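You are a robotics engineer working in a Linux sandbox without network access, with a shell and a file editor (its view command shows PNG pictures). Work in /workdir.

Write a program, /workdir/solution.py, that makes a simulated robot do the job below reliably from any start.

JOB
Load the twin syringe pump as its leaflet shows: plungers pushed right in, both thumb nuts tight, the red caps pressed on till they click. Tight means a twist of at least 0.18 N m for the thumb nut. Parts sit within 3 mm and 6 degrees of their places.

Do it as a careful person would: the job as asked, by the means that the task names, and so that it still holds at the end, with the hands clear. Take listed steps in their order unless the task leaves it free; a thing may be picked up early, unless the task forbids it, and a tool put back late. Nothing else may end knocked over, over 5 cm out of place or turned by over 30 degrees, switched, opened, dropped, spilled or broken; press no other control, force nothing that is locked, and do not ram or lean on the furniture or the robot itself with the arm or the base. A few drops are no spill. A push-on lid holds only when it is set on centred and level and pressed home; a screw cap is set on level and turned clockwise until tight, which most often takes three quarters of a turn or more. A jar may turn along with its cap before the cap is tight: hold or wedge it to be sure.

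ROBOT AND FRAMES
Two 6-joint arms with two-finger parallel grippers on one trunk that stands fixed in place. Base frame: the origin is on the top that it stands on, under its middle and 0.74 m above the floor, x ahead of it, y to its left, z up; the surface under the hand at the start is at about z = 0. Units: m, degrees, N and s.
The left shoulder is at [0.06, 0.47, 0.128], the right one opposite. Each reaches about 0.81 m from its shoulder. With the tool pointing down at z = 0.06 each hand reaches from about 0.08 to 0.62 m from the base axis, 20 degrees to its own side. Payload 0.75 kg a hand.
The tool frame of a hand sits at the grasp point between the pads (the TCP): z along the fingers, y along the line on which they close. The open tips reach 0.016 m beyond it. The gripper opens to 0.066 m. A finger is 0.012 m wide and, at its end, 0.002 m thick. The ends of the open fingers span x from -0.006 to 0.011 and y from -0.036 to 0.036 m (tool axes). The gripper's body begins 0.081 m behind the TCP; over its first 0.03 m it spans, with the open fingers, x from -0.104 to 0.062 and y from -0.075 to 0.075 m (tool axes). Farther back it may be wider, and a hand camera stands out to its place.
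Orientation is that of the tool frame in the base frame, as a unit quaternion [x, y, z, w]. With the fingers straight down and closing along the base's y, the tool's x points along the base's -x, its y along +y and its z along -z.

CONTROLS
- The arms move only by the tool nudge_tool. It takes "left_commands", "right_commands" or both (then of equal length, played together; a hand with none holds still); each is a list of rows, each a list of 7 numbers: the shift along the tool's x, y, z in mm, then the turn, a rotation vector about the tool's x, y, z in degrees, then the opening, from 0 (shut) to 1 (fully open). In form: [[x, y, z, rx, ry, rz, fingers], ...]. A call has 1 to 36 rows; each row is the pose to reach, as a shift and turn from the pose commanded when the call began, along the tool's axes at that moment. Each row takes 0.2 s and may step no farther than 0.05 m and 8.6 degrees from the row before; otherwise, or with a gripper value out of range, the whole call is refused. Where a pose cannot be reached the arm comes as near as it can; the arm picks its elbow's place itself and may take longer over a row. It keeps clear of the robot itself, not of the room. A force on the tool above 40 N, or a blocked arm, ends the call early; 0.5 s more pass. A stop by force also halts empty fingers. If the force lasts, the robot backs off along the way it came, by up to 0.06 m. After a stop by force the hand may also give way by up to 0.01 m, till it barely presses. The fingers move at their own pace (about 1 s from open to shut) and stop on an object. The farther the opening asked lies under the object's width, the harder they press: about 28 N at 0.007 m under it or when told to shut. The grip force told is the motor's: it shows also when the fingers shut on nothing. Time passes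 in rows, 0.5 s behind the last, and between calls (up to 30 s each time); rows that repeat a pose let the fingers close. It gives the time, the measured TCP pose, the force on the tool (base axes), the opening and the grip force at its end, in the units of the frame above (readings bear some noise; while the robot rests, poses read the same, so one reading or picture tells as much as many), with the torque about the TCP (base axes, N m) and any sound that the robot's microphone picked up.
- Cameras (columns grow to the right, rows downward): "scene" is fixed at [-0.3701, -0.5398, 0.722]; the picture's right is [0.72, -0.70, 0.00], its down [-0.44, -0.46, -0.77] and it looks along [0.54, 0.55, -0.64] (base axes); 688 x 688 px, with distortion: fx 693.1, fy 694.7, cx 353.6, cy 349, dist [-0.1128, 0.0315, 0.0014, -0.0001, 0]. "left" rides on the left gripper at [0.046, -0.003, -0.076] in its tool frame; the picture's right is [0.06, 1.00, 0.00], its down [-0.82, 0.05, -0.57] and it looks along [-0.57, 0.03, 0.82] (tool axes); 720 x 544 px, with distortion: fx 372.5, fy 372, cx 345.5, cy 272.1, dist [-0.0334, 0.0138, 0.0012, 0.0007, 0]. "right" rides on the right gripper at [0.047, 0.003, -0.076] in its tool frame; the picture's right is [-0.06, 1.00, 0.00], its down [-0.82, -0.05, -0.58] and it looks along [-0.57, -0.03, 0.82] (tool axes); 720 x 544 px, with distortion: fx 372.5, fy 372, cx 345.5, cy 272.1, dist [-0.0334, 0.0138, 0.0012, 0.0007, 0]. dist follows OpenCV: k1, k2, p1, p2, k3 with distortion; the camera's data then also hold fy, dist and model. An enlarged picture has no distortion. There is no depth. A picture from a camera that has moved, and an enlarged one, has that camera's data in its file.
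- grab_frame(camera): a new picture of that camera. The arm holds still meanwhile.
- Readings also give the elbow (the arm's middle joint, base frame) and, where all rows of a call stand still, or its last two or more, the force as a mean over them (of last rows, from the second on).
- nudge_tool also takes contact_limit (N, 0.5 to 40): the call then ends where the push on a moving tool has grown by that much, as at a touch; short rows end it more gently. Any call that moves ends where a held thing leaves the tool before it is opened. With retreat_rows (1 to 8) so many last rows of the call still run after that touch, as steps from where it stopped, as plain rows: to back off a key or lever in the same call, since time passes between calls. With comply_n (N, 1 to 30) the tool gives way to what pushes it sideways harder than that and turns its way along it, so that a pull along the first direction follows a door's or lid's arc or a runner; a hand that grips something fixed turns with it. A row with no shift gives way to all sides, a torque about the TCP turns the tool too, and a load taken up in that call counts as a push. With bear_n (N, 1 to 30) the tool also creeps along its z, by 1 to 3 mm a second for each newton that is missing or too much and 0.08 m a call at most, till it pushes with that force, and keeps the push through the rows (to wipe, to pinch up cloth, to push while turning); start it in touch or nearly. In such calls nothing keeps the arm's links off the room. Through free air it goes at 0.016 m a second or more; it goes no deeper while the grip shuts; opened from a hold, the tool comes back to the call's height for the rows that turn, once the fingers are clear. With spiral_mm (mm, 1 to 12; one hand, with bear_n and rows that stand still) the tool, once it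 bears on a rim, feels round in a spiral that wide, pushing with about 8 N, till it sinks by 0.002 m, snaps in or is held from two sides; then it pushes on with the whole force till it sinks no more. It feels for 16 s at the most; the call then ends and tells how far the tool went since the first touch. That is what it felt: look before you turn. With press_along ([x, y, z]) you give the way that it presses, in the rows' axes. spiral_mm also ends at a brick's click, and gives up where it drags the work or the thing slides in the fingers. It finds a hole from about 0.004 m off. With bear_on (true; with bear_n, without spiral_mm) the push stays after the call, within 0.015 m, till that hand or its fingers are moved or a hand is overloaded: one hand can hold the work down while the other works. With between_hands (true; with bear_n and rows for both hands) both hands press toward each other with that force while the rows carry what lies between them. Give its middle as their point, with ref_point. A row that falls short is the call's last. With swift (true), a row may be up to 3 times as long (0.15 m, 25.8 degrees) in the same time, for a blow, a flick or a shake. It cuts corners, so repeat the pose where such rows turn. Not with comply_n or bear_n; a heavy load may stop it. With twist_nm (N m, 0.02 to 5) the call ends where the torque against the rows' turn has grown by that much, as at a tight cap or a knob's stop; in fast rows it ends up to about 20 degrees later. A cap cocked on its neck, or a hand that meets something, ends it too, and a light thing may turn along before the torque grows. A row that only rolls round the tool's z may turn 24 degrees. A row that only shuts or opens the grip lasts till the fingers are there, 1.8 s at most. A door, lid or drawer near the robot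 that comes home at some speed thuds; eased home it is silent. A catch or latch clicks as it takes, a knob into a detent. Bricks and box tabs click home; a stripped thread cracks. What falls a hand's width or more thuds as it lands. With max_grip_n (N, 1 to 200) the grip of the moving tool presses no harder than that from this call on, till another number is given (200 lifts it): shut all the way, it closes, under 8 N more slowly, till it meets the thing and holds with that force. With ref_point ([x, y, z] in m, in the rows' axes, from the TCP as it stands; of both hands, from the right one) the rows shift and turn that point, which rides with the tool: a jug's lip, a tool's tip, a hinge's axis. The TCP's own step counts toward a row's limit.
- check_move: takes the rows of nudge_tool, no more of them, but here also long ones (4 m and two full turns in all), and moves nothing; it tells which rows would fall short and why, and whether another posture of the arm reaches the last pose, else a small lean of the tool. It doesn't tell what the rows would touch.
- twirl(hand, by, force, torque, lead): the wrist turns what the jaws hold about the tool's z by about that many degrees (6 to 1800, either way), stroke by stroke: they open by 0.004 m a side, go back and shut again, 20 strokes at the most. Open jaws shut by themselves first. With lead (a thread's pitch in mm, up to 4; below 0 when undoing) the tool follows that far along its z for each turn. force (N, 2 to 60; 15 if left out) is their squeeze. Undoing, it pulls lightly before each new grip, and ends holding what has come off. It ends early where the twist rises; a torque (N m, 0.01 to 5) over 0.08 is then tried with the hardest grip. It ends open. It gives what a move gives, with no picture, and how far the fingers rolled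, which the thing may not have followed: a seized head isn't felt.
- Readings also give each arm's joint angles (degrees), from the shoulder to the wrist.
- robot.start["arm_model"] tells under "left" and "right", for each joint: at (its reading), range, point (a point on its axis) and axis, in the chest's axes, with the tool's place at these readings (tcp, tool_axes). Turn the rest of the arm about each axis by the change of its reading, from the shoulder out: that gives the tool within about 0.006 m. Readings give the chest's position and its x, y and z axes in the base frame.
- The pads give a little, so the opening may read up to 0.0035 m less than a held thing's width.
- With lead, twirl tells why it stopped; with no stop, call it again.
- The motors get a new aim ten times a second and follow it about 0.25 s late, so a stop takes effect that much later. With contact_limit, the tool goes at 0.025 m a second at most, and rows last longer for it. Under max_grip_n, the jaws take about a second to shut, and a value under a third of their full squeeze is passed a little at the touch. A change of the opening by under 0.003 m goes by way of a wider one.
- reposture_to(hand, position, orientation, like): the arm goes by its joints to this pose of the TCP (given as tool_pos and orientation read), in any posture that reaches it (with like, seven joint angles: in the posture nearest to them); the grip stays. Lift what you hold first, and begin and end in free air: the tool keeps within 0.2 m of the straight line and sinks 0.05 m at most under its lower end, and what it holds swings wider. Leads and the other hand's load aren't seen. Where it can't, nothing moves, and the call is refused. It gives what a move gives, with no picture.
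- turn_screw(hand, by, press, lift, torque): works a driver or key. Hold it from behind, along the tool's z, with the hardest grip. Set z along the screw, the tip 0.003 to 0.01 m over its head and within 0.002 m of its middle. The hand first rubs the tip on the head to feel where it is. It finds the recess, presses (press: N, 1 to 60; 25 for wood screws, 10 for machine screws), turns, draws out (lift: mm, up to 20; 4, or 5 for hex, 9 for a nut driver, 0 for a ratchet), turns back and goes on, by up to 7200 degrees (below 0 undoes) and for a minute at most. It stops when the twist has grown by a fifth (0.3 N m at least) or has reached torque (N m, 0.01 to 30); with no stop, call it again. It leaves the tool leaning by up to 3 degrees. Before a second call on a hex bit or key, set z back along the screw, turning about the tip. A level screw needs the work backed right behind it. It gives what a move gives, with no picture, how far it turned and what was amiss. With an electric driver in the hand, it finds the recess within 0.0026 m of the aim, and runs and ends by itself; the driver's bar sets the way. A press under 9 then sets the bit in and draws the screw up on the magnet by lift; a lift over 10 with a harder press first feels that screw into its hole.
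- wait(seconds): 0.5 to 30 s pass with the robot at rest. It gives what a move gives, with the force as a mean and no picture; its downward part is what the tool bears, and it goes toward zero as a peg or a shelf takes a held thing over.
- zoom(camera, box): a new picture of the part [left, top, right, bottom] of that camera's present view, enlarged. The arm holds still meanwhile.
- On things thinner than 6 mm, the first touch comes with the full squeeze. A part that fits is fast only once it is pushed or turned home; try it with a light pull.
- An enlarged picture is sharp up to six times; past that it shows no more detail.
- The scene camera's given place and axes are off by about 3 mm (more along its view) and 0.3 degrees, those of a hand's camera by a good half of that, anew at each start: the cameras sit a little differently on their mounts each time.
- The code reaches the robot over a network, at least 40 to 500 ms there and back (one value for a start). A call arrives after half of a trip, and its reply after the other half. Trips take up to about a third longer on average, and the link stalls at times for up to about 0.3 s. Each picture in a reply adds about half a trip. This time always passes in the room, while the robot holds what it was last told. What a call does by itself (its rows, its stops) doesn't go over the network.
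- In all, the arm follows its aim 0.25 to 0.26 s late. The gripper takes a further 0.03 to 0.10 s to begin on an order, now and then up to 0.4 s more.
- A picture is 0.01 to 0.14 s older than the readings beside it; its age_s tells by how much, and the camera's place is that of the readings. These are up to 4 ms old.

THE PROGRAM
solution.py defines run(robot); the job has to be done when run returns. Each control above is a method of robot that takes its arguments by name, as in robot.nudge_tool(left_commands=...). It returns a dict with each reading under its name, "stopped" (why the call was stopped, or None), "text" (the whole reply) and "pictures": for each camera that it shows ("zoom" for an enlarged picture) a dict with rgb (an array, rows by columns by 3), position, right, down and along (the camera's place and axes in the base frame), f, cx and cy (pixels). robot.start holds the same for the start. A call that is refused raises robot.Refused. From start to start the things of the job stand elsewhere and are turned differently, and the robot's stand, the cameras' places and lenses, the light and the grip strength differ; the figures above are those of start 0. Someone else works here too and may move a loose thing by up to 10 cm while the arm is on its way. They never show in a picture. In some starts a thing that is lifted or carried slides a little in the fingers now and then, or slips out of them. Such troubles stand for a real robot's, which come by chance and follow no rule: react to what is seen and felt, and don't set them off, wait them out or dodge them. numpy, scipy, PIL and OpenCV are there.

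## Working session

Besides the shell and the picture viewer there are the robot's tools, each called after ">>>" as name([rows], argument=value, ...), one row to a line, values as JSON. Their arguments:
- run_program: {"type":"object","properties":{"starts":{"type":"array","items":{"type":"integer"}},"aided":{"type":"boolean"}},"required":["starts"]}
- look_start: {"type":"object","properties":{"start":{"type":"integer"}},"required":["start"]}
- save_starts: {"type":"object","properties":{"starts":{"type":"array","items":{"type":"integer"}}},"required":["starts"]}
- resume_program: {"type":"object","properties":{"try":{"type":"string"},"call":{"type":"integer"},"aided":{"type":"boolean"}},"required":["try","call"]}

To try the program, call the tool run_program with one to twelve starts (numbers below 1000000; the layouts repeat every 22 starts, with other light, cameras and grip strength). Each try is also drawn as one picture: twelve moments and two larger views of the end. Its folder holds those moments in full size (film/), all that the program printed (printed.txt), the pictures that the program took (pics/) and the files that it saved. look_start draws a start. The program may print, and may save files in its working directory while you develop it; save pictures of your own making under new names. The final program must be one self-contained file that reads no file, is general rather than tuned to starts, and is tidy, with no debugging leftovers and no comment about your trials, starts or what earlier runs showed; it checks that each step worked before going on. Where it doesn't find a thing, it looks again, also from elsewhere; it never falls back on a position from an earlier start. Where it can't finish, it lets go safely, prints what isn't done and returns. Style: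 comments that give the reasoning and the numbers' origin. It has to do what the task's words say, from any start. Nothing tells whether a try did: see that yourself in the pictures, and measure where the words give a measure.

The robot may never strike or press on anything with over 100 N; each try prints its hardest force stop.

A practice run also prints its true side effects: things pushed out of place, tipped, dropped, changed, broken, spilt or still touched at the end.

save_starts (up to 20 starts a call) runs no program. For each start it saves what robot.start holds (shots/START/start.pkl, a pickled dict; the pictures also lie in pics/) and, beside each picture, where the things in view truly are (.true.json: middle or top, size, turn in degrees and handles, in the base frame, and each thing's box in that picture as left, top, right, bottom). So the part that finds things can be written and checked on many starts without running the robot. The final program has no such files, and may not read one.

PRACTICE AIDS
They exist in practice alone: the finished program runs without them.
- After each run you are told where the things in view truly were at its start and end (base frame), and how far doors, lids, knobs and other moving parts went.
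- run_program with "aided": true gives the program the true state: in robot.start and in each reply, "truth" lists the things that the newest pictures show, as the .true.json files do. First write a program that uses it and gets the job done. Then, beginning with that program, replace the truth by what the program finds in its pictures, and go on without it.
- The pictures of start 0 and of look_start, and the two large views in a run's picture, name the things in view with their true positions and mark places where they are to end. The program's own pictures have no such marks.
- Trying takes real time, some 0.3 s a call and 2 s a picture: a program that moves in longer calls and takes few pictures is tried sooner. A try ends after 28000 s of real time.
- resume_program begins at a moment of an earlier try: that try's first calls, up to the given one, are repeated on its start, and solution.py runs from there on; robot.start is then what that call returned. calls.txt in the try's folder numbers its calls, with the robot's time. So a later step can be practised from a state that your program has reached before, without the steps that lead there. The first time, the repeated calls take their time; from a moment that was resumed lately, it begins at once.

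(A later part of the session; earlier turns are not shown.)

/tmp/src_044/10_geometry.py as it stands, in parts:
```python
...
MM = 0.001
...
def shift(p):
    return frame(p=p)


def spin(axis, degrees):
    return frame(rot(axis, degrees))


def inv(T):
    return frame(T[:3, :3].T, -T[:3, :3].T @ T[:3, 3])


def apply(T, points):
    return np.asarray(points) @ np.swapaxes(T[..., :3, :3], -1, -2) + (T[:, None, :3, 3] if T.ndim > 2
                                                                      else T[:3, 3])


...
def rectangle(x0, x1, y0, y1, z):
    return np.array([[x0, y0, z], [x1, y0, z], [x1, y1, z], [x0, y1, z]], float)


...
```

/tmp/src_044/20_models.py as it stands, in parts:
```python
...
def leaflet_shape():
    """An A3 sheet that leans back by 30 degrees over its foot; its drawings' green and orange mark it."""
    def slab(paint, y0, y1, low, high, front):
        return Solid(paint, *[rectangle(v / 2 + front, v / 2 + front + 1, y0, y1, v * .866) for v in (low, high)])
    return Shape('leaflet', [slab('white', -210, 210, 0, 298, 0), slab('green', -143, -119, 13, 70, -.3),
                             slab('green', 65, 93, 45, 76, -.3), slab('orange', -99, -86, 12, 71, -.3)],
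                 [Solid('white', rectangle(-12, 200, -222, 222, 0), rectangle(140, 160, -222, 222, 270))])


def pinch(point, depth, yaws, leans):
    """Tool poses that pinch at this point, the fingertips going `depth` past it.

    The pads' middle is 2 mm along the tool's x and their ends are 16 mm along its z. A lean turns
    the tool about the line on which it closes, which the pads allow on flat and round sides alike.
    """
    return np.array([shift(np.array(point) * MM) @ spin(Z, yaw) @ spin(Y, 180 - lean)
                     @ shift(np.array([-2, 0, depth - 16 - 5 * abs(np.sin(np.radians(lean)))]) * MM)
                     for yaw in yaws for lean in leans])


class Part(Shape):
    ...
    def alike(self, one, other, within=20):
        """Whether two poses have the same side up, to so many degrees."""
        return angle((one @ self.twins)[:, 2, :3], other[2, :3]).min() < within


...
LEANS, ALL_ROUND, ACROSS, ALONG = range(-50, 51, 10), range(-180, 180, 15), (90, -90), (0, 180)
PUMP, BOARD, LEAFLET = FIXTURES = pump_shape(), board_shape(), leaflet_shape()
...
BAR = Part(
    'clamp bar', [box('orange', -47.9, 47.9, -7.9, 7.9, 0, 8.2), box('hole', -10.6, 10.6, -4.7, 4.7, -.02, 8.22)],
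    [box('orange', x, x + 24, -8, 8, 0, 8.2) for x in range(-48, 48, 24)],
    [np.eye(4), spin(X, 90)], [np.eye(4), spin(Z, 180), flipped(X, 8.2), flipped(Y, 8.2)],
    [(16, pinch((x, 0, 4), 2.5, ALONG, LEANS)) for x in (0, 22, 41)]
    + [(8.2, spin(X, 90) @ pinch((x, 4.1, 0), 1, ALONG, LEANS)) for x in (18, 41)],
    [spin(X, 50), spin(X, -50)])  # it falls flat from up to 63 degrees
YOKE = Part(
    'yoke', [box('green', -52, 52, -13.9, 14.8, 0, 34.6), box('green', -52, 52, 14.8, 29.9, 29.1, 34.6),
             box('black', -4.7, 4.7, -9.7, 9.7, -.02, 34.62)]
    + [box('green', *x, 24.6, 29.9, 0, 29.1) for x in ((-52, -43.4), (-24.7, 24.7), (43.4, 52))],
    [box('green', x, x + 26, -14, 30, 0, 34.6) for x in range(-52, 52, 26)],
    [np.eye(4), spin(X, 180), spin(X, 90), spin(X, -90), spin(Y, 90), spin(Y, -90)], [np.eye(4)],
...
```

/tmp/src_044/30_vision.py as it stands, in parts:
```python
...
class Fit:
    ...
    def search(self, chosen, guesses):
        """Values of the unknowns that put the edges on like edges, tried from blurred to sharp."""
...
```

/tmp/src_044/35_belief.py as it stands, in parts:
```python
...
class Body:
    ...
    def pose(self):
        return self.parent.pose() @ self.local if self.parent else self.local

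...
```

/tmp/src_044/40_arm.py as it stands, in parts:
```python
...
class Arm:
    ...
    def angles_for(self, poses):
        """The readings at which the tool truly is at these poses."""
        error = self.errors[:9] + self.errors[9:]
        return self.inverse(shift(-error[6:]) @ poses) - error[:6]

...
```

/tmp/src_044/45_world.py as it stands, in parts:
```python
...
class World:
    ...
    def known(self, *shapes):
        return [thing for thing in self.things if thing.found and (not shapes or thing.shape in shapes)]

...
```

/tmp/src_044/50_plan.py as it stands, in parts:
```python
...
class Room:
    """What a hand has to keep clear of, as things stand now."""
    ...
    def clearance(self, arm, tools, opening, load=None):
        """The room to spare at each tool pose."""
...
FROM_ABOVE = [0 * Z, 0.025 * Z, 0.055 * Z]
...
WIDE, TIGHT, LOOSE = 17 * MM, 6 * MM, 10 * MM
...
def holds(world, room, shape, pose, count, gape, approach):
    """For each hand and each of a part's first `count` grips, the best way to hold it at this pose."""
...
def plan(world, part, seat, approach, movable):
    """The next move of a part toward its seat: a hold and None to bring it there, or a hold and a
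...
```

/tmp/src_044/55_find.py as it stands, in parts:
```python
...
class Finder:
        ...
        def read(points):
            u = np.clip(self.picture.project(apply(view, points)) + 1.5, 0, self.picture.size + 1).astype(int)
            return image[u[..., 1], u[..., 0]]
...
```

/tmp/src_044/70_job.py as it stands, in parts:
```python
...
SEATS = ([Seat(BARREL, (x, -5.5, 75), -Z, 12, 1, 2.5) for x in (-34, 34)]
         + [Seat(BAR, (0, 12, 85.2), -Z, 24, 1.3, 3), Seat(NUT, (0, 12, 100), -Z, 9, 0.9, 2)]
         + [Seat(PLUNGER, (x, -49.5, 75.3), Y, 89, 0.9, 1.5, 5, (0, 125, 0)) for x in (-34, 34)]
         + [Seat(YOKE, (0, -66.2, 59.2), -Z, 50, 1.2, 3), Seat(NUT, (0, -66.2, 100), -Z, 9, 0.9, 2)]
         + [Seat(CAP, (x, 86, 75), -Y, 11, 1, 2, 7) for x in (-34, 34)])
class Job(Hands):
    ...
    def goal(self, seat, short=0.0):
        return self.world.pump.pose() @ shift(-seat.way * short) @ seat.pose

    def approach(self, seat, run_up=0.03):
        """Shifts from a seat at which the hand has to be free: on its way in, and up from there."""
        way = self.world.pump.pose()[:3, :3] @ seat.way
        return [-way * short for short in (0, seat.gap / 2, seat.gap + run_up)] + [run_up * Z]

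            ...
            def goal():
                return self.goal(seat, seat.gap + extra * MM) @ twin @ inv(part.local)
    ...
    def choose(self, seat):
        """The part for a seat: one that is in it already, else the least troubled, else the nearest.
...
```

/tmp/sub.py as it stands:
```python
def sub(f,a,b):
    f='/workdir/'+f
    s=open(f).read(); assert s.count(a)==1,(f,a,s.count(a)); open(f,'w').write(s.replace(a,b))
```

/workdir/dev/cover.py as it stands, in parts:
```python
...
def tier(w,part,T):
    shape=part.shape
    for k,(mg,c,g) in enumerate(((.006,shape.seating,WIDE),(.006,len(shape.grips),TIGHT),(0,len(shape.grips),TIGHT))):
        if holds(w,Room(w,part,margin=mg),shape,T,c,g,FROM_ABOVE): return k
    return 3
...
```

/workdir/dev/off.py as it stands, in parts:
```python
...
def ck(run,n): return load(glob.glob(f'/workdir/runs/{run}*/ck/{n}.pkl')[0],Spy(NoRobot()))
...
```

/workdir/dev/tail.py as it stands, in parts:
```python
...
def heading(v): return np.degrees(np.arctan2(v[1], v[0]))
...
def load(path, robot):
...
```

```bash
cd /workdir && cat dev/cover.py dev/moved.py /tmp/t25.py dev/off.py dev/x1.py dev/x3.py; cat src/45_world.py src/35_belief.py
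```

```text
# cover.py K seconds SHAPE seat: random flat poses all over the plausible table; which tier has a take
exec(open('/workdir/dev/off.py').read())
import sys,time
np.set_printoptions(precision=1, suppress=True, linewidth=200)
say=lambda *a:None
def worlds(seatno):
    W=[]
    for d in sorted(glob.glob('/workdir/runs/044_*')):
        r=d.split('/')[-1]; n=int(re.search(r'\[(\d+)\] CHECKPOINT seat %d'%seatno,open(d+'/log.txt').read())[1]); W.append((r,n,ck(r,n)))
    return W
def sample(rng,job,part):
    w=job.world; shape=part.shape; room=Room(w,part); floor=room.floor(); dy=w.pump.middle()[1]-.12
    leaf=w.known(LEAFLET)[0]; room.placed=[(s if s is not LEAFLET.bulk else [Solid('white',rectangle(0,200,-210,210,0),rectangle(150,160,-210,210,260))],p) for s,p in room.placed]
    while True:
        T=shift([rng.uniform(-.03,.40),rng.uniform(-.48,.1)+dy,0])@spin(Z,rng.uniform(0,360))@shape.rests[0]
        P=apply(T,probes(shape.bulk,.005)); m=apply(T,shape.middle); f=floor(m[None])[0]; f=f if f<.011 else 0
        if P[:,0].min()<-.05: continue
        if room.distance(P*[1,1,0]+[0,0,f+.007]).min()<.006: continue
        if apply(inv(leaf.pose()),m)[0]>0.02: continue
        return shift(f*Z)@T
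def tier(w,part,T):
    shape=part.shape
    for k,(mg,c,g) in enumerate(((.006,shape.seating,WIDE),(.006,len(shape.grips),TIGHT),(0,len(shape.grips),TIGHT))):
        if holds(w,Room(w,part,margin=mg),shape,T,c,g,FROM_ABOVE): return k
    return 3
if __name__=='__main__':
    K=int(sys.argv[1]); rng=np.random.default_rng(K); out=[]; t0=time.time(); seatno=int(sys.argv[3]); W=worlds(seatno)
    while time.time()-t0<float(sys.argv[2]):
        r,n,job=W[rng.integers(len(W))]; part=job.choose(SEATS[seatno]); T=sample(rng,job,part)
        out.append((r,n,T,tier(job.world,part,T)))
    pickle.dump(out,open(f'/tmp/cover_{seatno}.pkl','wb')); print(SEATS[seatno].shape.name,np.bincount([o[3] for o in out],minlength=4))
    print(' '.join('(%d,%d)'%tuple(apply(o[2],SEATS[seatno].shape.middle)[:2]*1e3-[0,100*('71' in o[0])]) for o in out if o[3]==3))
# random displacements of the next part (from its place or its relay spot); saves the cases -> /tmp/moved_K.pkl
exec(open('/workdir/dev/off.py').read())
import sys,time
np.set_printoptions(precision=1, suppress=True, linewidth=200)
say=lambda *a:None
K=int(sys.argv[1]); rng=np.random.default_rng(K); out=[]; t0=time.time()
cks=[(d.split('/')[-3],int(d.split('/')[-1][:-4])) for d in sorted(glob.glob('/workdir/runs/04[24]_*/ck/*.pkl'))]
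while time.time()-t0<float(sys.argv[2]):
    r,n=cks[rng.integers(len(cks))]; job=ck(r,n); w=job.world
    if job.troubled or any(a.load for a in w.arms): continue
    seat=SEATS[len(job.done)]; part=job.choose(seat); shape=part.shape
    if not part.found: continue
    room=Room(w,part); floor=room.floor(); bases=[part.pose()]
    try: h,spot=plan(w,part,job.goal(seat),job.approach(seat),True)
    except Trouble: continue
    if spot is not None: bases.append(spot)
    for k in range(4):
        b=rng.integers(len(bases)); a=rng.uniform(0,2*np.pi); d=rng.uniform(.03,.1)
        T=shift([d*np.cos(a),d*np.sin(a),0])@bases[b]; m=apply(T,shape.middle)
        rest=min(shape.rests,key=lambda R:angle((T@shape.twins)[:,2,:3],R[2,:3]).min())
        ax=[v for v in (X,Y) if abs((rest[:3,:3]@v)[2])<.5][-1]
        T=shift([m[0],m[1],0])@spin(Z,heading(T[:3,:3]@ax)-heading(rest[:3,:3]@ax)+rng.uniform(-15,15))@rest
        P=apply(T,probes(shape.bulk,.005)); f=floor(P)
        if f.max()>.011 or (f.min()<.005 and f.max()>.005) or P[:,0].min()<-.04: continue
        T=shift(f.max()*Z)@T
        if room.distance(apply(T,probes(shape.bulk,.005))*[1,1,0]+[0,0,f.max()+.006]).min()<.004: continue
        t=time.time(); tiers=[len(holds(w,rm,shape,T,c,g,FROM_ABOVE)) for rm,c,g in ((room,shape.seating,WIDE),)]
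        if not tiers[0]: tiers+=[len(holds(w,rm,shape,T,len(shape.grips),TIGHT,FROM_ABOVE)) for rm in (room,Room(w,part,margin=0))]
        out.append((r,n,shape.name,int(b),T,tiers))
pickle.dump(out,open(f'/tmp/moved_{K}.pkl','wb'))
exec(open('/workdir/dev/off.py').read())
np.set_printoptions(precision=1, suppress=True, linewidth=200)
job=ck('044_start76',97); w=job.world; seat=SEATS[2]; bar=w.known(BAR)[0]; arm=w.right
print([a.errors[:6] for a in w.arms], w.board.pose()[:3,3])
for a in w.arms: a.errors[:]=0
bar.local=shift([.052,-.327,.0099])@spin(Z,-3)
w.known(YOKE)[0].local=shift([.208,-.388,.005])@spin(Z,105)
room=Room(w,bar,margin=0)
tools=(bar.pose()@BAR.twins[:2,None]@BAR.grips[:33]).reshape(-1,4,4)
solids,points=hand_model(.022)
rows=[]
for k,T in enumerate(tools):
    s=strain(arm,T[None])[0]
    P=apply(T,points); x,y,z=(P-arm.shoulder*[1,1,0]).T
    ff=[np.maximum(np.hypot(x,y)-r,z-t) for r,t in KEEP_OUT]
    rows.append((k,s,ff[0].min()*1e3,ff[1].min()*1e3,room.clearance(arm,T[None],.022)[0]*1e3,*arm.angles_for(T),*points[np.min(ff,0).argmin()]*1e3))
R=np.array(rows); print(R[np.argsort(-R[:,4])][:20])
import glob,os
os.environ['OMP_NUM_THREADS']='1'
for f in sorted(glob.glob('/workdir/src/[0-9]*.py'))+['/workdir/dev/tail.py','/workdir/dev/x1.py']: exec(compile(open(f).read(),f,'exec'))
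say=print
class NoRobot: start=None; Refused=Exception
def ck(run,n): return load(glob.glob(f'/workdir/runs/{run}*/ck/{n}.pkl')[0],Spy(NoRobot()))
def replay(job,run,n):
    d=pickle.load(open(glob.glob(f'/workdir/runs/{run}*/v/{n:04d}.pkl')[0],'rb')); w=job.world
    p=Picture(dict(d['shot'],rgb=cv2.imdecode(d['jpg'],1)[...,::-1]))
    if d['eye']=='scene': return p,w.scene
    arm=w.left if d['eye']=='left' else w.right
    arm.read=p.given@inv(arm.mount); arm.opening=d['opening']; arm.note_picture(p); p.hide(finger_solids(arm.opening),inv(arm.eye.local),int(p.f/70))
    return p,arm.eye
def omatch(w,p,eye,things):
    DEV['fits']=[]; seen=_match(w,p,eye,things)
    print('look',eye.name,' | '.join(' '.join('%s %.2f/%d' % (n[:5], f.support[i], f.count[i]) for i, n in enumerate(names)) for f, names in DEV['fits'])); return seen
def where(t): print('   ->',t.name,t.found and (t.middle()*1e3,'z',t.pose()[:3,2]*57.3,'y',t.pose()[:3,1]*57.3))
def status(job,thing,tag=''):
    T=inv(job.world.pump.pose())@thing.pose(); say('  ==',tag,thing.name,T[:3,3]*1e3,'y',T[:3,1]*57.3,'z',T[:3,2]*57.3)
def S(*p): return shift(np.array(p)*MM)
def begin(robot):
    job=Job(Spy(robot)); job.survey(); return job
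def snap(job,eye,points,closest):
    job.world.match(job.world.picture(eye,points,closest),eye,[])
_run=run; _step=Job.step
CAP_TROUBLES=18
def step_(s):
    if sum(s.troubles.values())>=CAP_TROUBLES: raise Trouble('dev cap')
    (save if s.surveyed else lambda *a:0)(s,'seat %d %s'%(len(s.done),SEATS[len(s.done)].shape.name)); _step(s)
Job.step=step_
def run(robot):
    try: _run(Spy(robot))
    except Exception:
        import traceback; say('CRASH',traceback.format_exc()); raise
    say('END')
_survey=Job.survey
def survey_(s):
    _survey(s); s.surveyed=True; save(s,'seat 0 barrel')
Job.survey=survey_
# ----------------------------------------------------------------------------------------------
# The world: the things of the job, and looking at them.
# ----------------------------------------------------------------------------------------------

def slump(shape, pose, floor, most):
    """How far a part's middle rises, and it tips about x and y (rad, up to `most`), as it comes to rest."""
    points = apply(pose, probes(shape.solids, 0.004))
    x, y, _ = (points - apply(pose, shape.middle)).T
    rise, *tilt = linprog([1, 0, 0], np.c_[-np.ones(len(x)), -y, x], points[:, 2] - floor(points),
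                          bounds=[(None, None), (-most, most), (-most, most)]).x
    axis = (pose[:3, :3] @ shape.axis)[:2]
    return np.r_[rise, tilt - axis * (tilt @ axis)]


class World:
    def __init__(self, robot):
        self.robot, self.belief = robot, Belief()
        self.arms = [Arm(robot, self.belief, name) for name in ('left', 'right')]
        self.scene = Body(self.belief, 'scene')
        self.scene.put(Picture(robot.start['pictures']['scene']).given, spread([3, 3, 5], 0.3))
        self.things = [Body(self.belief, shape.name, shape) for shape in
                       FIXTURES + (BARREL, BARREL, PLUNGER, PLUNGER, BAR, YOKE, CAP, CAP, NUT, NUT)]
        self.pump, self.board = self.landmarks = self.things[:2]
        self.mat_end = -1.0  # its y, once the pump is found
        self.decoys = []  # places at which a closer look did not bear a find out

    def known(self, *shapes):
        return [thing for thing in self.things if thing.found and (not shapes or thing.shape in shapes)]

    def window(self, eye, points, closest):
        """The part of a camera's view that takes in these points, at most so much enlarged."""
        lens = self.robot.start['pictures'][eye.name]
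        size = np.array(np.shape(lens['rgb'])[1::-1], float)
        if points is None:
            return [0, 0, *map(int, size)]
        seen = apply(inv(eye.pose()), points)
        flat = np.clip(seen[:, :2] / np.maximum(seen[:, 2:], 0.01), -1, 1)
        flat *= 1 + lens['dist'][0] * (flat ** 2).sum(1, keepdims=True)
        pixels = np.clip(flat * lens['f'] + [lens['cx'], lens['cy']], 0, size)
        low, high = pixels.min(0), pixels.max(0)
        half = size / 2 * np.clip(((high - low + 60) / size).max(), 1 / closest, 1)
        centre = np.clip((low + high) / 2, half, size - half)
        return [int(v) for v in np.r_[centre - half, centre + half]]

    def picture(self, eye, points=None, closest=2.0):
        reply = self.robot.zoom(camera=eye.name, box=self.window(eye, points, closest))
        picture = Picture(reply['pictures']['zoom'])
        if eye.parent:
            eye.parent.note_picture(picture)
            picture.hide(finger_solids(eye.parent.opening), inv(eye.local), int(picture.f / 70))
        return picture

    def fit(self, picture, eye, things, others=()):
        """A fit of these things; the others only hide them and stand behind them."""
        view = inv(eye.pose())
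        bodies = list(things) + [other for other in others if other not in things]
        poses = [view @ body.pose() for body in bodies]
        seen_from = eye.slope()
        slopes = np.array([body.slope() - adjoint(inv(pose)) @ seen_from for body, pose in zip(bodies, poses)])
        gain = self.belief.gain(np.concatenate(slopes[:len(things)]))
        return Fit(picture, [(body.shape.solids, pose) for body, pose in zip(bodies, poses)], slopes @ gain), gain

    def adopt(self, fit, gain, eye, things):
        """Takes a fit into the filter. The second round mends what linearising left over."""
        self.belief.correct(gain @ fit.z)
        left = [step_between(inv(eye.pose()) @ thing.pose(), pose) for thing, (_, pose) in zip(things, fit.placed())]
        weights = np.tile([1, 1, 1, 0.05, 0.05, 0.05], len(things))
        moves = np.concatenate(fit.moves[:len(things)]) * weights[:, None]
        slack = np.eye(len(fit.z)) * (0.1 * MM) ** 2
        self.belief.correct(gain @ np.linalg.solve(moves.T @ moves + slack, moves.T @ (np.ravel(left) * weights)))
        self.belief.narrow(gain, fit.covariance)

    def match(self, picture, eye, things):
        """Fits these things together; gives those that show where they were expected."""
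        view = inv(eye.pose())
        others = [thing for thing in self.known() if picture.takes_in(thing.shape, view @ thing.pose())]
        things = [thing for thing in others if thing in things]
        while things:
            for thing in things:
                thing.loosen(lying(thing.pose(), 0.1, 0.05, 0.03) if thing.shape in FIXTURES else spread(0.2, 0.2))
            fit, gain = self.fit(picture, eye, things, others)
            fit.solve(list(range(len(things))))
            support = np.where(fit.count > 6, fit.support, 0)[:len(things)]
            if support.min() > 0.5:
                self.adopt(fit, gain, eye, things)
                break
            things.pop(support.argmin())
        for part in (thing for thing in things if thing.shape not in FIXTURES and thing.parent is not self.pump):
            if part.shape is YOKE:
                self.turn_yoke(picture, eye, part, others)
            if part.shape is NUT:
                self.turn_nut(picture, eye, part)
            self.ground(part)
        return things

    def turn_yoke(self, picture, eye, yoke, others):
        """The yoke has the same outline whichever way round it is; the edges within it tell the way."""
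        def merit(pose):
            bodies = [yoke] + [other for other in others if other is not yoke]
            fit = Fit(picture, [(body.shape.solids, inv(eye.pose()) @ (pose if body is yoke else body.pose()))
                                for body in bodies],
                      np.array([np.sqrt(spread(1.5, 1.5)) * (body is yoke) for body in bodies]))
            fit.refine([0], (10, 4))
            return fit.net(0)
        turned_round = [yoke.pose() @ YOKE.flip(axis) for axis in (X, Y, Z)]
        gains = np.array([merit(pose) for pose in turned_round]) - merit(yoke.pose())
        say('   flips', gains)
        if gains.max() > 7:
            yoke.put(turned_round[gains.argmax()], spread(1.5, 2), yoke.parent)

    def turn_nut(self, picture, eye, nut):
        """Across a nut's plain top the brightness varies by a tenth, across its hub's rim by a half."""
        pose = inv(eye.pose()) @ nut.pose()
        squareness = -unit(pose[:3, 3]) @ pose[:3, 2]  # 1 with the top toward the camera, -1 with the hub
        spokes = np.array([np.outer(np.linspace(4.6, 8.7, 10) * MM, rot(Z, a) @ X) for a in range(0, 360, 15)])
        pixels = picture.project(apply(pose, spokes + NUT.middle * (1 + np.sign(squareness))))
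        pixels = pixels[picture.shows(pixels).all(1)].astype(np.float32)
        if abs(squareness) > 0.5 and len(pixels) > 8 and picture.f * MM / pose[2, 3] > 1.7:
            brightness = cv2.remap(cv2.blur(picture.channels[..., 0], (3, 3)), pixels, None, cv2.INTER_LINEAR)
            varies = np.percentile(np.ptp(np.log(brightness + 0.02), axis=1), 60)
            say('   hub %.2f %.2f' % (squareness, varies))
            if varies > 0.35 if squareness > 0 else varies < 0.16:
                nut.put(nut.pose() @ NUT.flip(X), spread(2, 2), nut.parent)

    def ground(self, part):
        """Pictures tell distance and tilt badly, but a part lies as low as what is under it allows."""
        def slope():
            return np.kron(np.eye(2), part.pose()[:3, :3]) @ adjoint(shift(-part.shape.middle)) @ part.slope()
        if part.parent or apply(part.pose(), part.shape.corners)[:, 2].min() > 0.045:  # in a hand, or on the pump
            return
        room = Room(self, part)
        floor = room.floor()
        # At an edge the tilt depends on millimetres; by as much as it does, it is left to the next picture.
        tilts = [slump(part.shape, shift(2 * MM * way) @ part.pose(), floor, 1)[1:] for way in (0 * X, X, -X, Y, -Y)]
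        tilt, doubt = np.median(tilts, 0), min(np.ptp(tilts, axis=0).max(), 0.25)
        own = adjoint(frame(part.pose()[:3, :3].T, part.shape.middle))
        part.loosen(own @ spread([0, 0, 10 * doubt], np.degrees([doubt, doubt, 0]) / 2) @ own.T)
        if np.hypot(*tilt) < np.radians(15) + doubt:  # more means that it is wedged, or leans on something
            for row, turn in zip(slope()[3:], tilt):
                self.belief.observe(row, turn, np.radians(1) + doubt)
        gap = room.distance(apply(part.pose(), probes(part.shape.solids, 0.003))).min()
        say('   ground', part.name, np.degrees(tilt), '%.1f doubt %.0f' % (gap * 1e3, doubt * 57.3), 'up', part.pose()[2, :3] * 57.3)
        self.belief.observe(slope()[2], -gap, (1.5 + 10 * doubt) * MM)

    def look(self, eye, things, points=None, closest=2.0):
        return self.match(self.picture(eye, points, closest), eye, [*things, *self.landmarks])

    def calibrate(self, arm):
        """Finds how a hand camera sits on its mount, from the outlines of the fingers' ends."""
        reply = self.robot.zoom(camera=arm.name, box=self.window(arm.eye, None, 1))
        ends = [solid for k, solid in enumerate(finger_solids(arm.opening)) if k % 3 == 0]
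        slope = np.zeros((6, len(self.belief.covariance)))
        slope[:, arm.eye.slot] = -adjoint(arm.eye.local)
        gain = self.belief.gain(slope)
        picture = Picture(reply['pictures']['zoom'])
        rest = [solid for k, solid in enumerate(finger_solids(arm.opening)) if k % 3]
        picture.hide(rest, inv(arm.eye.local), 12)
        fit = Fit(picture, [(ends, inv(arm.eye.local))], (slope @ gain)[None])
        if fit.solve([0], good=0.6) > 0.35:
            self.belief.correct(gain @ fit.z)
            self.belief.narrow(gain, fit.covariance)
# ----------------------------------------------------------------------------------------------
# Belief: one Kalman filter holds the errors of both arms, of the cameras and of every pose.
# The arms truly lie degrees from their readings, so only what a picture shows of two things
# together is exact; the filter's covariance carries that from one picture to the next move.
# ----------------------------------------------------------------------------------------------

class Belief:
    def __init__(self):
        self.covariance, self.members = np.zeros((0, 0)), []

    def enrol(self, member, size):
        self.members.append(member)
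        self.covariance = np.pad(self.covariance, (0, size))
        return slice(len(self.covariance) - size, len(self.covariance))

    def reset(self, slot, doubt):
        self.covariance[slot] = self.covariance[:, slot] = 0
        self.covariance[slot, slot] = doubt

    def gain(self, slopes):
        """How the state follows the standard normal unknowns that span these functions of it."""
        variances, axes = np.linalg.eigh(slopes @ self.covariance @ slopes.T)
        open_ = variances > 1e-10
        return self.covariance @ slopes.T @ axes[:, open_] / np.sqrt(variances[open_])

    def correct(self, change):
        for member in self.members:
            member.correct(change[member.slot])

    def narrow(self, gain, remaining):
        self.covariance -= gain @ (np.eye(len(remaining)) - remaining) @ gain.T

    def observe(self, slope, surprise, noise):
        """Takes in one number that is `surprise` more than the state predicts."""
        shared = self.covariance @ slope
        gain = shared / (slope @ shared + noise ** 2)
        self.correct(gain * surprise)
        self.covariance -= np.outer(gain, shared)


class Body:
    """An uncertain pose, in the base frame or in that of a parent: a hand, or the pump."""

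    def __init__(self, belief, name, shape=None):
        self.belief, self.name, self.shape = belief, name, shape
        self.slot = belief.enrol(self, 6)
        self.local = self.parent = None

    @property
    def found(self):
        return self.local is not None and (self.parent is None or self.parent.found)

    def put(self, pose, doubt, parent=None):
        """Starts anew from this pose in the base frame; the doubt is in its own axes."""
        self.local, self.parent = inv(parent.pose()) @ pose if parent else pose, parent
        self.belief.reset(self.slot, doubt)

    def lose(self):
        self.local = self.parent = None

    def loosen(self, doubt):
        self.belief.covariance[self.slot, self.slot] += doubt

    def pose(self):
        return self.parent.pose() @ self.local if self.parent else self.local

    def middle(self):
        return apply(self.pose(), self.shape.middle)

    def slope(self):
        """The twist of this pose for each unit of the filter's state."""
        slope = np.zeros((6, len(self.belief.covariance)))
        if self.parent:
            slope += adjoint(inv(self.local)) @ self.parent.slope()
        slope[:, self.slot] += np.eye(6)
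        return slope

    def correct(self, change):
        if self.local is not None:
            self.local = self.local @ from_twist(change)


def lying(pose, slide, turn, rock=0.5):
    """The doubt of a pose that may slide (mm) and turn (degrees) on what bears it."""
    own = adjoint(frame(pose[:3, :3].T))
    return own @ spread([slide, slide, rock], [rock, rock, turn]) @ own.T
```

```bash
cd /workdir && ls runs | tail -22; ls runs/045_start17 runs/045_start13; cat runs/045_start13/printed.txt | head -20
```

```text
042_start52
042_start53
043_start53
044_start47
044_start53
044_start66
044_start67
044_start70
044_start71
044_start72
044_start76
045_start11
045_start12
045_start13
045_start14
045_start15
045_start16
045_start17
045_start18
045_start19
045_start20
045_start21
runs/045_start13:
calls.txt
film
film.png
pics
printed.txt
solution.py

runs/045_start17:
calls.txt
film
film.png
pics
printed.txt
solution.py
trying again: the picture does not show the clamp bar as expected
trying again: no hand can take the clamp bar as it lies
trying again: no hand can take the clamp bar as it lies
trying again: no hand can take the clamp bar as it lies
trying again: no hand can take the clamp bar as it lies
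trying again: no hand can take the clamp bar as it lies
trying again: no hand can take the clamp bar as it lies
trying again: no hand can take the clamp bar as it lies
trying again: no hand can take the clamp bar as it lies
trying again: no hand can take the clamp bar as it lies
trying again: no hand can take the clamp bar as it lies
trying again: no hand can take the clamp bar as it lies
giving up: no hand can take the clamp bar as it lies
not done: clamp bar
not done: thumb nut
not done: plunger
not done: plunger
not done: yoke
not done: thumb nut
not done: cap
```

View /workdir/shots/17/pics/000_scene.png

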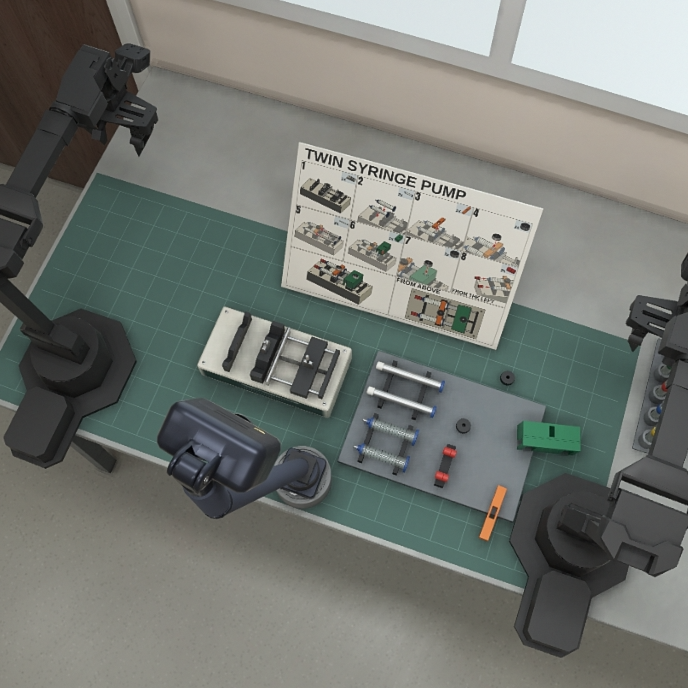

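```bash
cd /workdir/dev && cat > /tmp/e1.py <<'EOF'
from sub import sub
sub('src/20_models.py','''def pinch(point, depth, yaws, leans):
    """Tool poses that pinch at this point, the fingertips going `depth` past it.

    The pads' middle is 2 mm along the tool's x and their ends are 16 mm along its z. A lean turns
    the tool about the line on which it closes, which the pads allow on flat and round sides alike.
    """
    return np.array([shift(np.array(point) * MM) @ spin(Z, yaw) @ spin(Y, 180 - lean)
                     @ shift(np.array([-2, 0, depth - 16 - 5 * abs(np.sin(np.radians(lean)))]) * MM)
                     for yaw in yaws for lean in leans])
''','''def pinch(point, depth, yaws, leans, cants=(0,)):
    """Tool poses that pinch at this point, the fingertips going `depth` past it.

    The pads' middle is 2 mm along the tool's x and their ends are 16 mm along its z. A lean turns
    the tool about the line on which it closes, which the pads allow on flat and round sides alike.
    A cant tips that line itself, to keep the hand off something tall beside the part.
    """
    return np.array([shift(np.array(point) * MM) @ spin(Z, yaw) @ spin(X, cant) @ spin(Y, 180 - lean)
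                     @ shift(np.array([-2, 0, depth - 16 - 5 * abs(np.sin(np.radians(lean)))]) * MM)
                     for yaw in yaws for lean in leans for cant in cants])
''')
sub('src/20_models.py','''    + [(8.2, spin(X, 90) @ pinch((x, 4.1, 0), 1, ALONG, LEANS)) for x in (18, 41)],
''','''    + [(16, pinch((x, 0, 4), 0.8, ALONG, LEANS[1::2], (12, -12))) for x in (20, 41)]
    + [(8.2, spin(X, 90) @ pinch((x, 4.1, 0), 1, ALONG, LEANS)) for x in (18, 41)],
''')
EOF
PYTHONPATH=. python /tmp/e1.py; cat > /tmp/t26.py <<'EOF'
exec(open('/workdir/dev/off.py').read())
import time
np.set_printoptions(precision=1, suppress=True, linewidth=200)
job=ck('044_start76',97); w=job.world; seat=SEATS[2]; bar=w.known(BAR)[0]; arm=w.right
bar.shape=BAR
for a in w.arms: a.errors[:]=0
bar.local=shift([.052,-.327,.0099])@spin(Z,-3)
w.known(YOKE)[0].local=shift([.208,-.388,.005])@spin(Z,105)
for mg in (.006,0):
    room=Room(w,bar,margin=mg)
    H=sorted(holds(w,room,BAR,bar.pose(),len(BAR.grips),TIGHT,FROM_ABOVE),key=lambda h:h.cost)
    for h in H[:8]:
        T=bar.pose()@h.twin@BAR.grips[h.grip]
        print(mg,'%.1f'%h.cost,h.arm.name,h.grip,T[:3,3]*1e3,T[:3,2]*57.3,h.arm.angles_for(T),room.clearance(h.arm,T[None],h.opening)*1e3)
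t=time.time(); print(plan(w,bar,job.goal(seat),job.approach(seat),True)[1],time.time()-t)
EOF
python /tmp/t26.py; grep -n "def load" -A25 tail.py
```

```text
0.006 4.1 right 103 [   7.3 -321.2   30.1] [ 19.  -12.2 -52.7] [121.9  -7.4 144.4 -10.8  64.6 129.2] [3.3]
0.006 4.1 right 88 [   3.6 -321.3   28.8] [ 19.  -12.2 -52.7] [122.7  -6.9 144.1 -10.5  64.4 -50.1] [0.1]
0.006 4.4 right 45 [  -1.2 -324.2   25.4] [ 36.8  -1.9 -43.9] [141.2   2.4 142.9 -23.5  70.6 -20.7] [0.2]
0.006 5.0 right 64 [   1.9 -324.4   28. ] [ 36.8  -1.9 -43.9] [140.8   1.5 143.3 -23.7  70.9 158.9] [4.2]
0.006 6.2 right 86 [  -2.2 -321.5   26.4] [ 36.3 -11.  -42.9] [135.3   6.  138.4 -18.7  74.5 -34.7] [9.6]
0.006 7.4 right 105 [   0.9 -321.1   29. ] [ 36.3 -11.  -42.9] [134.7   5.2 138.7 -19.   74.8 144.9] [9.4]
0.006 7.4 right 66 [  18.8 -322.6   26.4] [ 36.3 -11.  -42.9] [132.1   3.9 141.5 -20.9  72.9 -36.1] [-0.4]
0.006 7.7 right 85 [  21.9 -322.2   29. ] [ 36.3 -11.  -42.9] [131.5   3.1 141.8 -21.2  73.2 143.4] [1.7]
0 4.1 right 103 [   7.3 -321.2   30.1] [ 19.  -12.2 -52.7] [121.9  -7.4 144.4 -10.8  64.6 129.2] [3.3]
0 4.1 right 88 [   3.6 -321.3   28.8] [ 19.  -12.2 -52.7] [122.7  -6.9 144.1 -10.5  64.4 -50.1] [0.1]
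0 4.4 right 45 [  -1.2 -324.2   25.4] [ 36.8  -1.9 -43.9] [141.2   2.4 142.9 -23.5  70.6 -20.7] [0.2]
0 5.0 right 64 [   1.9 -324.4   28. ] [ 36.8  -1.9 -43.9] [140.8   1.5 143.3 -23.7  70.9 158.9] [4.2]
0 6.2 right 86 [  -2.2 -321.5   26.4] [ 36.3 -11.  -42.9] [135.3   6.  138.4 -18.7  74.5 -34.7] [10.6]
0 7.4 right 105 [   0.9 -321.1   29. ] [ 36.3 -11.  -42.9] [134.7   5.2 138.7 -19.   74.8 144.9] [9.4]
0 7.4 right 66 [  18.8 -322.6   26.4] [ 36.3 -11.  -42.9] [132.1   3.9 141.5 -20.9  72.9 -36.1] [-0.4]
0 7.7 right 85 [  21.9 -322.2   29. ] [ 36.3 -11.  -42.9] [131.5   3.1 141.8 -21.2  73.2 143.4] [1.7]
plan clamp bar cost 15.2 right grip 88 gape 6 [ 108.8 -115.8   24.     0.     0.     1. ]
[[-0.   1.  -0.   0.1]
 [-1.  -0.   0.  -0.1]
 [ 0.   0.   1.   0. ]
 [ 0.   0.   0.   1. ]] 4.123112201690674
67:def load(path, robot):
68-    class U(pickle.Unpickler):
69-        def persistent_load(s, k): return robot if k == 'robot' else (Trouble, robot.Refused, ValueError) if k == 'setbacks' else CLASSES[k[6:]] if k.startswith('class ') else SHAPES[k]
70-    d = os.path.dirname(path)
71-    robot.start = U(open(d + '/' + open(d + '/start').read() + '.pkl', 'rb')).load()[1]
72-    DEV['calls'] = int(os.path.basename(path)[:-4])
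73-    job = U(open(path, 'rb')).load()[0]
74-    for o, d in [(job, dict(troubled=None, troubles=collections.Counter(), surveyed=True, setbacks=(Trouble, robot.Refused, ValueError))), (job.world, dict(decoys=[], mat_end=job.world.pump.middle()[1] - .62))] + [(a, dict(width=None, source=None, spent=[])) for a in job.world.arms]:
75-        for k, v in d.items():
76-            if not hasattr(o, k): setattr(o, k, v)
77-    return job
78-def truth_init(w, tr):
79-    def put(shape, T, d): [t for t in w.things if t.shape is shape and not t.found][0].put(T, d)
80-    bs = [np.array(t['centre']) for t in tr if t['name'] == 'syringe barrel']
81-    for t in tr:
82-        c = np.array(t['centre']); n = t['name']
83-        if n == 'syringe pump': put(PUMP, shift(c * [1, 1, 0] + [0, 0, .007]), spread([1, 1, .1], [.05, .05, .3]))
84-        if n == 'syringe barrel': put(BARREL, shift(c - [0, .0495, 0]), spread([1, 1, 1], [1, .1, 1]))
85-        if n == 'plunger': put(PLUNGER, shift(c - [0, .0625, 0]), spread([1, 1, 1], [1, .1, 1]))
86-        if n == 'tip cap': put(CAP, shift(c - [0, .011, 0]), spread([1, 1, 1], [1, .1, 1]))
87-        if n == 'thumb nut': put(NUT, shift(c - [0, 0, .007]), spread(1, [1 + t['tilt'], 1 + t['tilt'], .1]))
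88-        if n == 'clamp bar': put(BAR, frame(rot(Z, t['yaw'] + 90), c - [0, 0, .0045]), spread(1, 1 + t['tilt']))
89-        if n == 'pusher yoke': put(YOKE, frame(rot(Z, t['yaw'] + 90), c) @ shift([0, -.007, -.0175]), spread(1, 1 + t['tilt']))
90-    put(BOARD, shift(np.mean(bs, 0) * [1, 1, 0] + [.055, -.091, 0]), spread([2, 2, .1], [.05, .05, 1.5]))
91-
92-_send=Arm.send
```

```bash
cd /workdir/dev && python - <<'EOF'
import json
for n in (3,9,0,1,4,5,6,10,13):
    t=json.load(open(f'/workdir/shots/{n}/pics/000_scene.true.json'))
    t=t['things'] if isinstance(t,dict) and 'things' in t else t
    print(n,[(x['name'],x.get('centre'),x.get('size'),x.get('yaw')) for x in t if 'lea' in x['name'] or 'pump' in x['name'] or 'card' in x['name']])
print([x['name'] for x in t])
EOF
cat > /tmp/t27.py <<'EOF'
exec(open('/workdir/dev/off.py').read())
np.set_printoptions(precision=1, suppress=True, linewidth=200)
for d in sorted(glob.glob('/workdir/runs/044_*')):
    r=d.split('/')[-1]
    for s in (2,9):
        n=int(re.search(r'\[(\d+)\] CHECKPOINT seat %d'%s,open(d+'/log.txt').read())[1]); job=ck(r,n); w=job.world
        L=w.known(LEAFLET)[0]; T=inv(w.pump.pose())@L.pose()
        print(r,int(r[9:])%22,'pump',w.pump.pose()[:3,3]*1e3,'leaf',L.pose()[:3,3]*1e3,'rel',T[:3,3]*1e3,T[:3,0]*57.3,T[:3,2]*57.3)
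EOF
python /tmp/t27.py
```

```text
3 [('syringe pump', [0.18, 0.12, 0.056], [0.25, 0.125, 0.112], -90.0)]
9 [('syringe pump', [0.18, 0.12, 0.056], [0.25, 0.125, 0.112], -90.0)]
0 [('syringe pump', [0.18, 0.12, 0.056], [0.25, 0.125, 0.112], -90.0)]
1 [('syringe pump', [0.18, 0.12, 0.056], [0.25, 0.125, 0.112], -90.0)]
4 [('syringe pump', [0.18, 0.12, 0.056], [0.25, 0.125, 0.112], -90.0)]
5 [('syringe pump', [0.18, 0.22, 0.056], [0.25, 0.125, 0.112], -90.0), ('syringe pump leaflet', [0.467, 0.109, 0.133], [0.42, 0.193, 0.265], -90.0)]
6 [('syringe pump', [0.18, 0.12, 0.056], [0.25, 0.125, 0.112], -90.0)]
10 [('syringe pump', [0.18, 0.12, 0.056], [0.25, 0.125, 0.112], -90.0)]
13 [('syringe pump', [0.18, 0.12, 0.056], [0.25, 0.125, 0.112], -90.0)]
['syringe pump', 'syringe barrel', 'plunger', 'syringe barrel', 'plunger', 'clamp bar', 'pusher yoke', 'tip cap', 'thumb nut', 'tip cap', 'thumb nut', 'parts board', 'blue collection tube', 'yellow collection tube', 'red collection tube', 'green collection tube']
044_start47 3 pump [186.5 117.8   7.1] leaf [360.1 115.9   4.7] rel [173.7  -2.2  -2.4] [57.3 -0.7 -1. ] [ 1.  -0.1 57.3]
044_start47 3 pump [185.2 115.5   7.5] leaf [359.  115.1   4.7] rel [173.8   1.2  -3.2] [57.3 -0.1 -1.1] [ 1.1 -0.  57.3]
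044_start53 9 pump [182.5 124.6   7.1] leaf [375.8 -37.1   4.4] rel [ 192.9 -162.2   -2.7] [56.8  7.1 -1. ] [ 1.   0.5 57.3]
044_start53 9 pump [183.4 123.6   7.2] leaf [377.4 -38.3   4.4] rel [ 193.1 -162.9   -2.7] [56.9  7.  -1.2] [ 1.1  0.7 57.3]
044_start66 0 pump [173.6 120.8   7.1] leaf [343.8  99.3   4.6] rel [170.1 -21.7  -2.5] [56.7 -7.9 -0.1] [ 0.1 -0.  57.3]
044_start66 0 pump [174.2 121.3   7.1] leaf [344.4  99.7   4.8] rel [170.1 -21.7  -2.5] [56.8 -7.9 -0.1] [ 0.1  0.1 57.3]
044_start67 1 pump [179.1 118.8   7.1] leaf [361.4  10.9   7.2] rel [ 181.9 -108.6    0.2] [57.3 -0.7 -0.9] [ 0.9 -0.1 57.3]
044_start67 1 pump [177.9 119.9   7.2] leaf [359.9  11.8   7.2] rel [ 181.7 -108.7    0. ] [57.3 -0.6 -0.9] [ 0.9 -0.  57.3]
044_start70 4 pump [180.4 119.4   7.1] leaf [366.7 -20.2   5.2] rel [ 186.2 -139.7   -2. ] [57.3 -1.8 -1.1] [ 1.1  0.2 57.3]
044_start70 4 pump [180.8 118.5   7.2] leaf [367.4 -20.8   5.1] rel [ 186.4 -139.5   -1.8] [57.3 -1.8 -1.1] [ 1.1  0.4 57.3]
044_start71 5 pump [180.5 217.3   7.1] leaf [372.1 106.7   6.2] rel [ 191.4 -110.8   -0.7] [57.3  0.4 -1.1] [ 1.1 -0.2 57.3]
044_start71 5 pump [179.9 221.7   7.1] leaf [372.5 105.4   6. ] rel [ 193.  -115.5   -2.3] [57.3  0.7 -1.4] [ 1.4 -0.2 57.3]
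044_start72 6 pump [183.3 120.2   7.1] leaf [344.6   3.3   5.2] rel [ 160.9 -117.6   -1.8] [57.3  0.9 -1.1] [ 1.1 -0.1 57.3]
044_start72 6 pump [182.  119.2   7.4] leaf [343.7   2.6   5.3] rel [ 161.3 -117.    -2. ] [57.3  1.  -1.1] [ 1.1 -0.  57.3]
044_start76 10 pump [184.  119.6   7.1] leaf [368.3 124.    5.1] rel [184.3   4.4  -1.9] [57.2 -3.3 -0.9] [ 0.9  0.3 57.3]
044_start76 10 pump [183.1 119.3   7.3] leaf [367.  123.2   5.1] rel [183.9   4.   -2.1] [57.2 -3.3 -0.9] [ 0.9  0.4 57.3]
```

```bash
cd /workdir/dev && cat > /tmp/e2.py <<'EOF'
from sub import sub
sub('src/20_models.py',"rectangle(-12, 200, -222, 222, 0), rectangle(140, 160, -222, 222, 270)","rectangle(-6, 200, -220, 220, 0), rectangle(142, 160, -220, 220, 270)")
EOF
PYTHONPATH=. python /tmp/e2.py; cat > /tmp/t28.py <<'EOF'
import sys
sys.argv=sys.argv; __name__='x'
exec(open('/workdir/dev/cover.py').read())
seatno=int(sys.argv[1]); out=pickle.load(open(f'/tmp/cover_{seatno}.pkl','rb')); jobs={}
res=[]
for r,n,T,t in out:
    if t<2: continue
    if (r,n) not in jobs: jobs[r,n]=ck(r,n)
    job=jobs[r,n]; part=job.choose(SEATS[seatno]); k=tier(job.world,part,T); res.append((t,k))
    if k==3:
        w=job.world; m=apply(T,part.shape.middle); L=w.known(LEAFLET)[0]
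        print(r,m*1e3,'yaw %.0f'%heading(T[:3,0]),'leaf',apply(inv(L.pose()),m)[:2]*1e3,'pump',apply(inv(w.pump.pose()),m)[:2]*1e3)
print(len(out),collections.Counter(res))
EOF
python /tmp/t28.py 2 > /tmp/o2.txt & python /tmp/t28.py 3 > /tmp/o3.txt; wait; cat /tmp/o2.txt /tmp/o3.txt; ls /tmp/cover_*
```

```text
044_start66 [190.7 -20.4   4.1] yaw -1 leaf [-135.2 -139.5] pump [  16.9 -141.2]
044_start76 [  88.7 -342.3   13.9] yaw -13 leaf [-252.7 -481.5] pump [ -95.5 -461.9]
044_start70 [  -3.1 -370.9    4.1] yaw -155 leaf [-358.9 -361.7] pump [-183.7 -490.2]
044_start67 [  97.  -359.8   14.1] yaw 164 leaf [-261.6 -372.7] pump [ -83.9 -478.3]
044_start70 [ 186.3 -455.8    4.1] yaw -98 leaf [-167.  -440.8] pump [   5.7 -575.2]
044_start47 [267.   90.7   4.1] yaw -89 leaf [-92.9 -26.2] pump [ 80.5 -27.2]
044_start53 [ 192.1 -474.6    4.1] yaw -75 leaf [-237.5 -410.7] pump [   8.  -599.2]
044_start76 [  91.5 -333.2   13.9] yaw -9 leaf [-250.3 -472.3] pump [ -92.6 -452.8]
044_start47 [ 187.4 -423.2    4.1] yaw 118 leaf [-167.  -540.8] pump [  -0.  -540.9]
044_start47 [ 188.2 -422.8    4.1] yaw -44 leaf [-166.2 -540.5] pump [   0.7 -540.6]
044_start47 [ 201.6 -463.4    4.1] yaw 98 leaf [-152.4 -581. ] pump [  14.1 -581.2]
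044_start70 [ 207.6 -458.2    4.1] yaw 136 leaf [-145.7 -442.6] pump [  26.9 -577.6]
044_start70 [353.7  41.1   4.1] yaw -92 leaf [-14.8  61. ] pump [173.3 -78.4]
044_start70 [ 189.2 -425.5    4.1] yaw -78 leaf [-165.  -410.4] pump [   8.6 -544.9]
044_start70 [  -6.8 -367.3    4.1] yaw 39 leaf [-362.6 -358.2] pump [-187.4 -486.6]
044_start47 [ 207.8 -464.9    4.1] yaw 133 leaf [-146.1 -582.4] pump [  20.3 -582.7]
044_start47 [ 249.9 -481.8    4.1] yaw -2 leaf [-103.9 -598.8] pump [  62.3 -599.7]
044_start72 [ 256.4 -463.3    4.1] yaw 168 leaf [ -97.3 -464.8] pump [  70.8 -583.9]
044_start47 [ 175.2 -391.8    4.1] yaw -18 leaf [-179.5 -509.6] pump [ -12.2 -509.6]
044_start72 [  14.2 -350.4    4.1] yaw -154 leaf [-337.2 -347.2] pump [-171. -470.]
044_start72 [ 295.4 -478.8    4.1] yaw 166 leaf [ -58.7 -481.1] pump [ 109.7 -599.5]
044_start66 [ 180.4 -447.7    4.1] yaw -62 leaf [ -86.9 -564.2] pump [   6.  -568.5]
1792 Counter({(2, 1): 43, (3, 1): 39, (3, 3): 22, (3, 2): 8, (2, 2): 7, (2, 0): 2})
/tmp/cover_1.pkl
/tmp/cover_2.pkl
/tmp/cover_4.pkl
/tmp/cover_6.pkl
/tmp/cover_7.pkl
/tmp/cover_8.pklTraceback (most recent call last):
  File "/tmp/t28.py", line 4, in <module>
    seatno=int(sys.argv[1]); out=pickle.load(open(f'/tmp/cover_{seatno}.pkl','rb')); jobs={}
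                                             ~~~~^^^^^^^^^^^^^^^^^^^^^^^^^^^^^^^^^
FileNotFoundError: [Errno 2] No such file or directory: '/tmp/cover_3.pkl'
```

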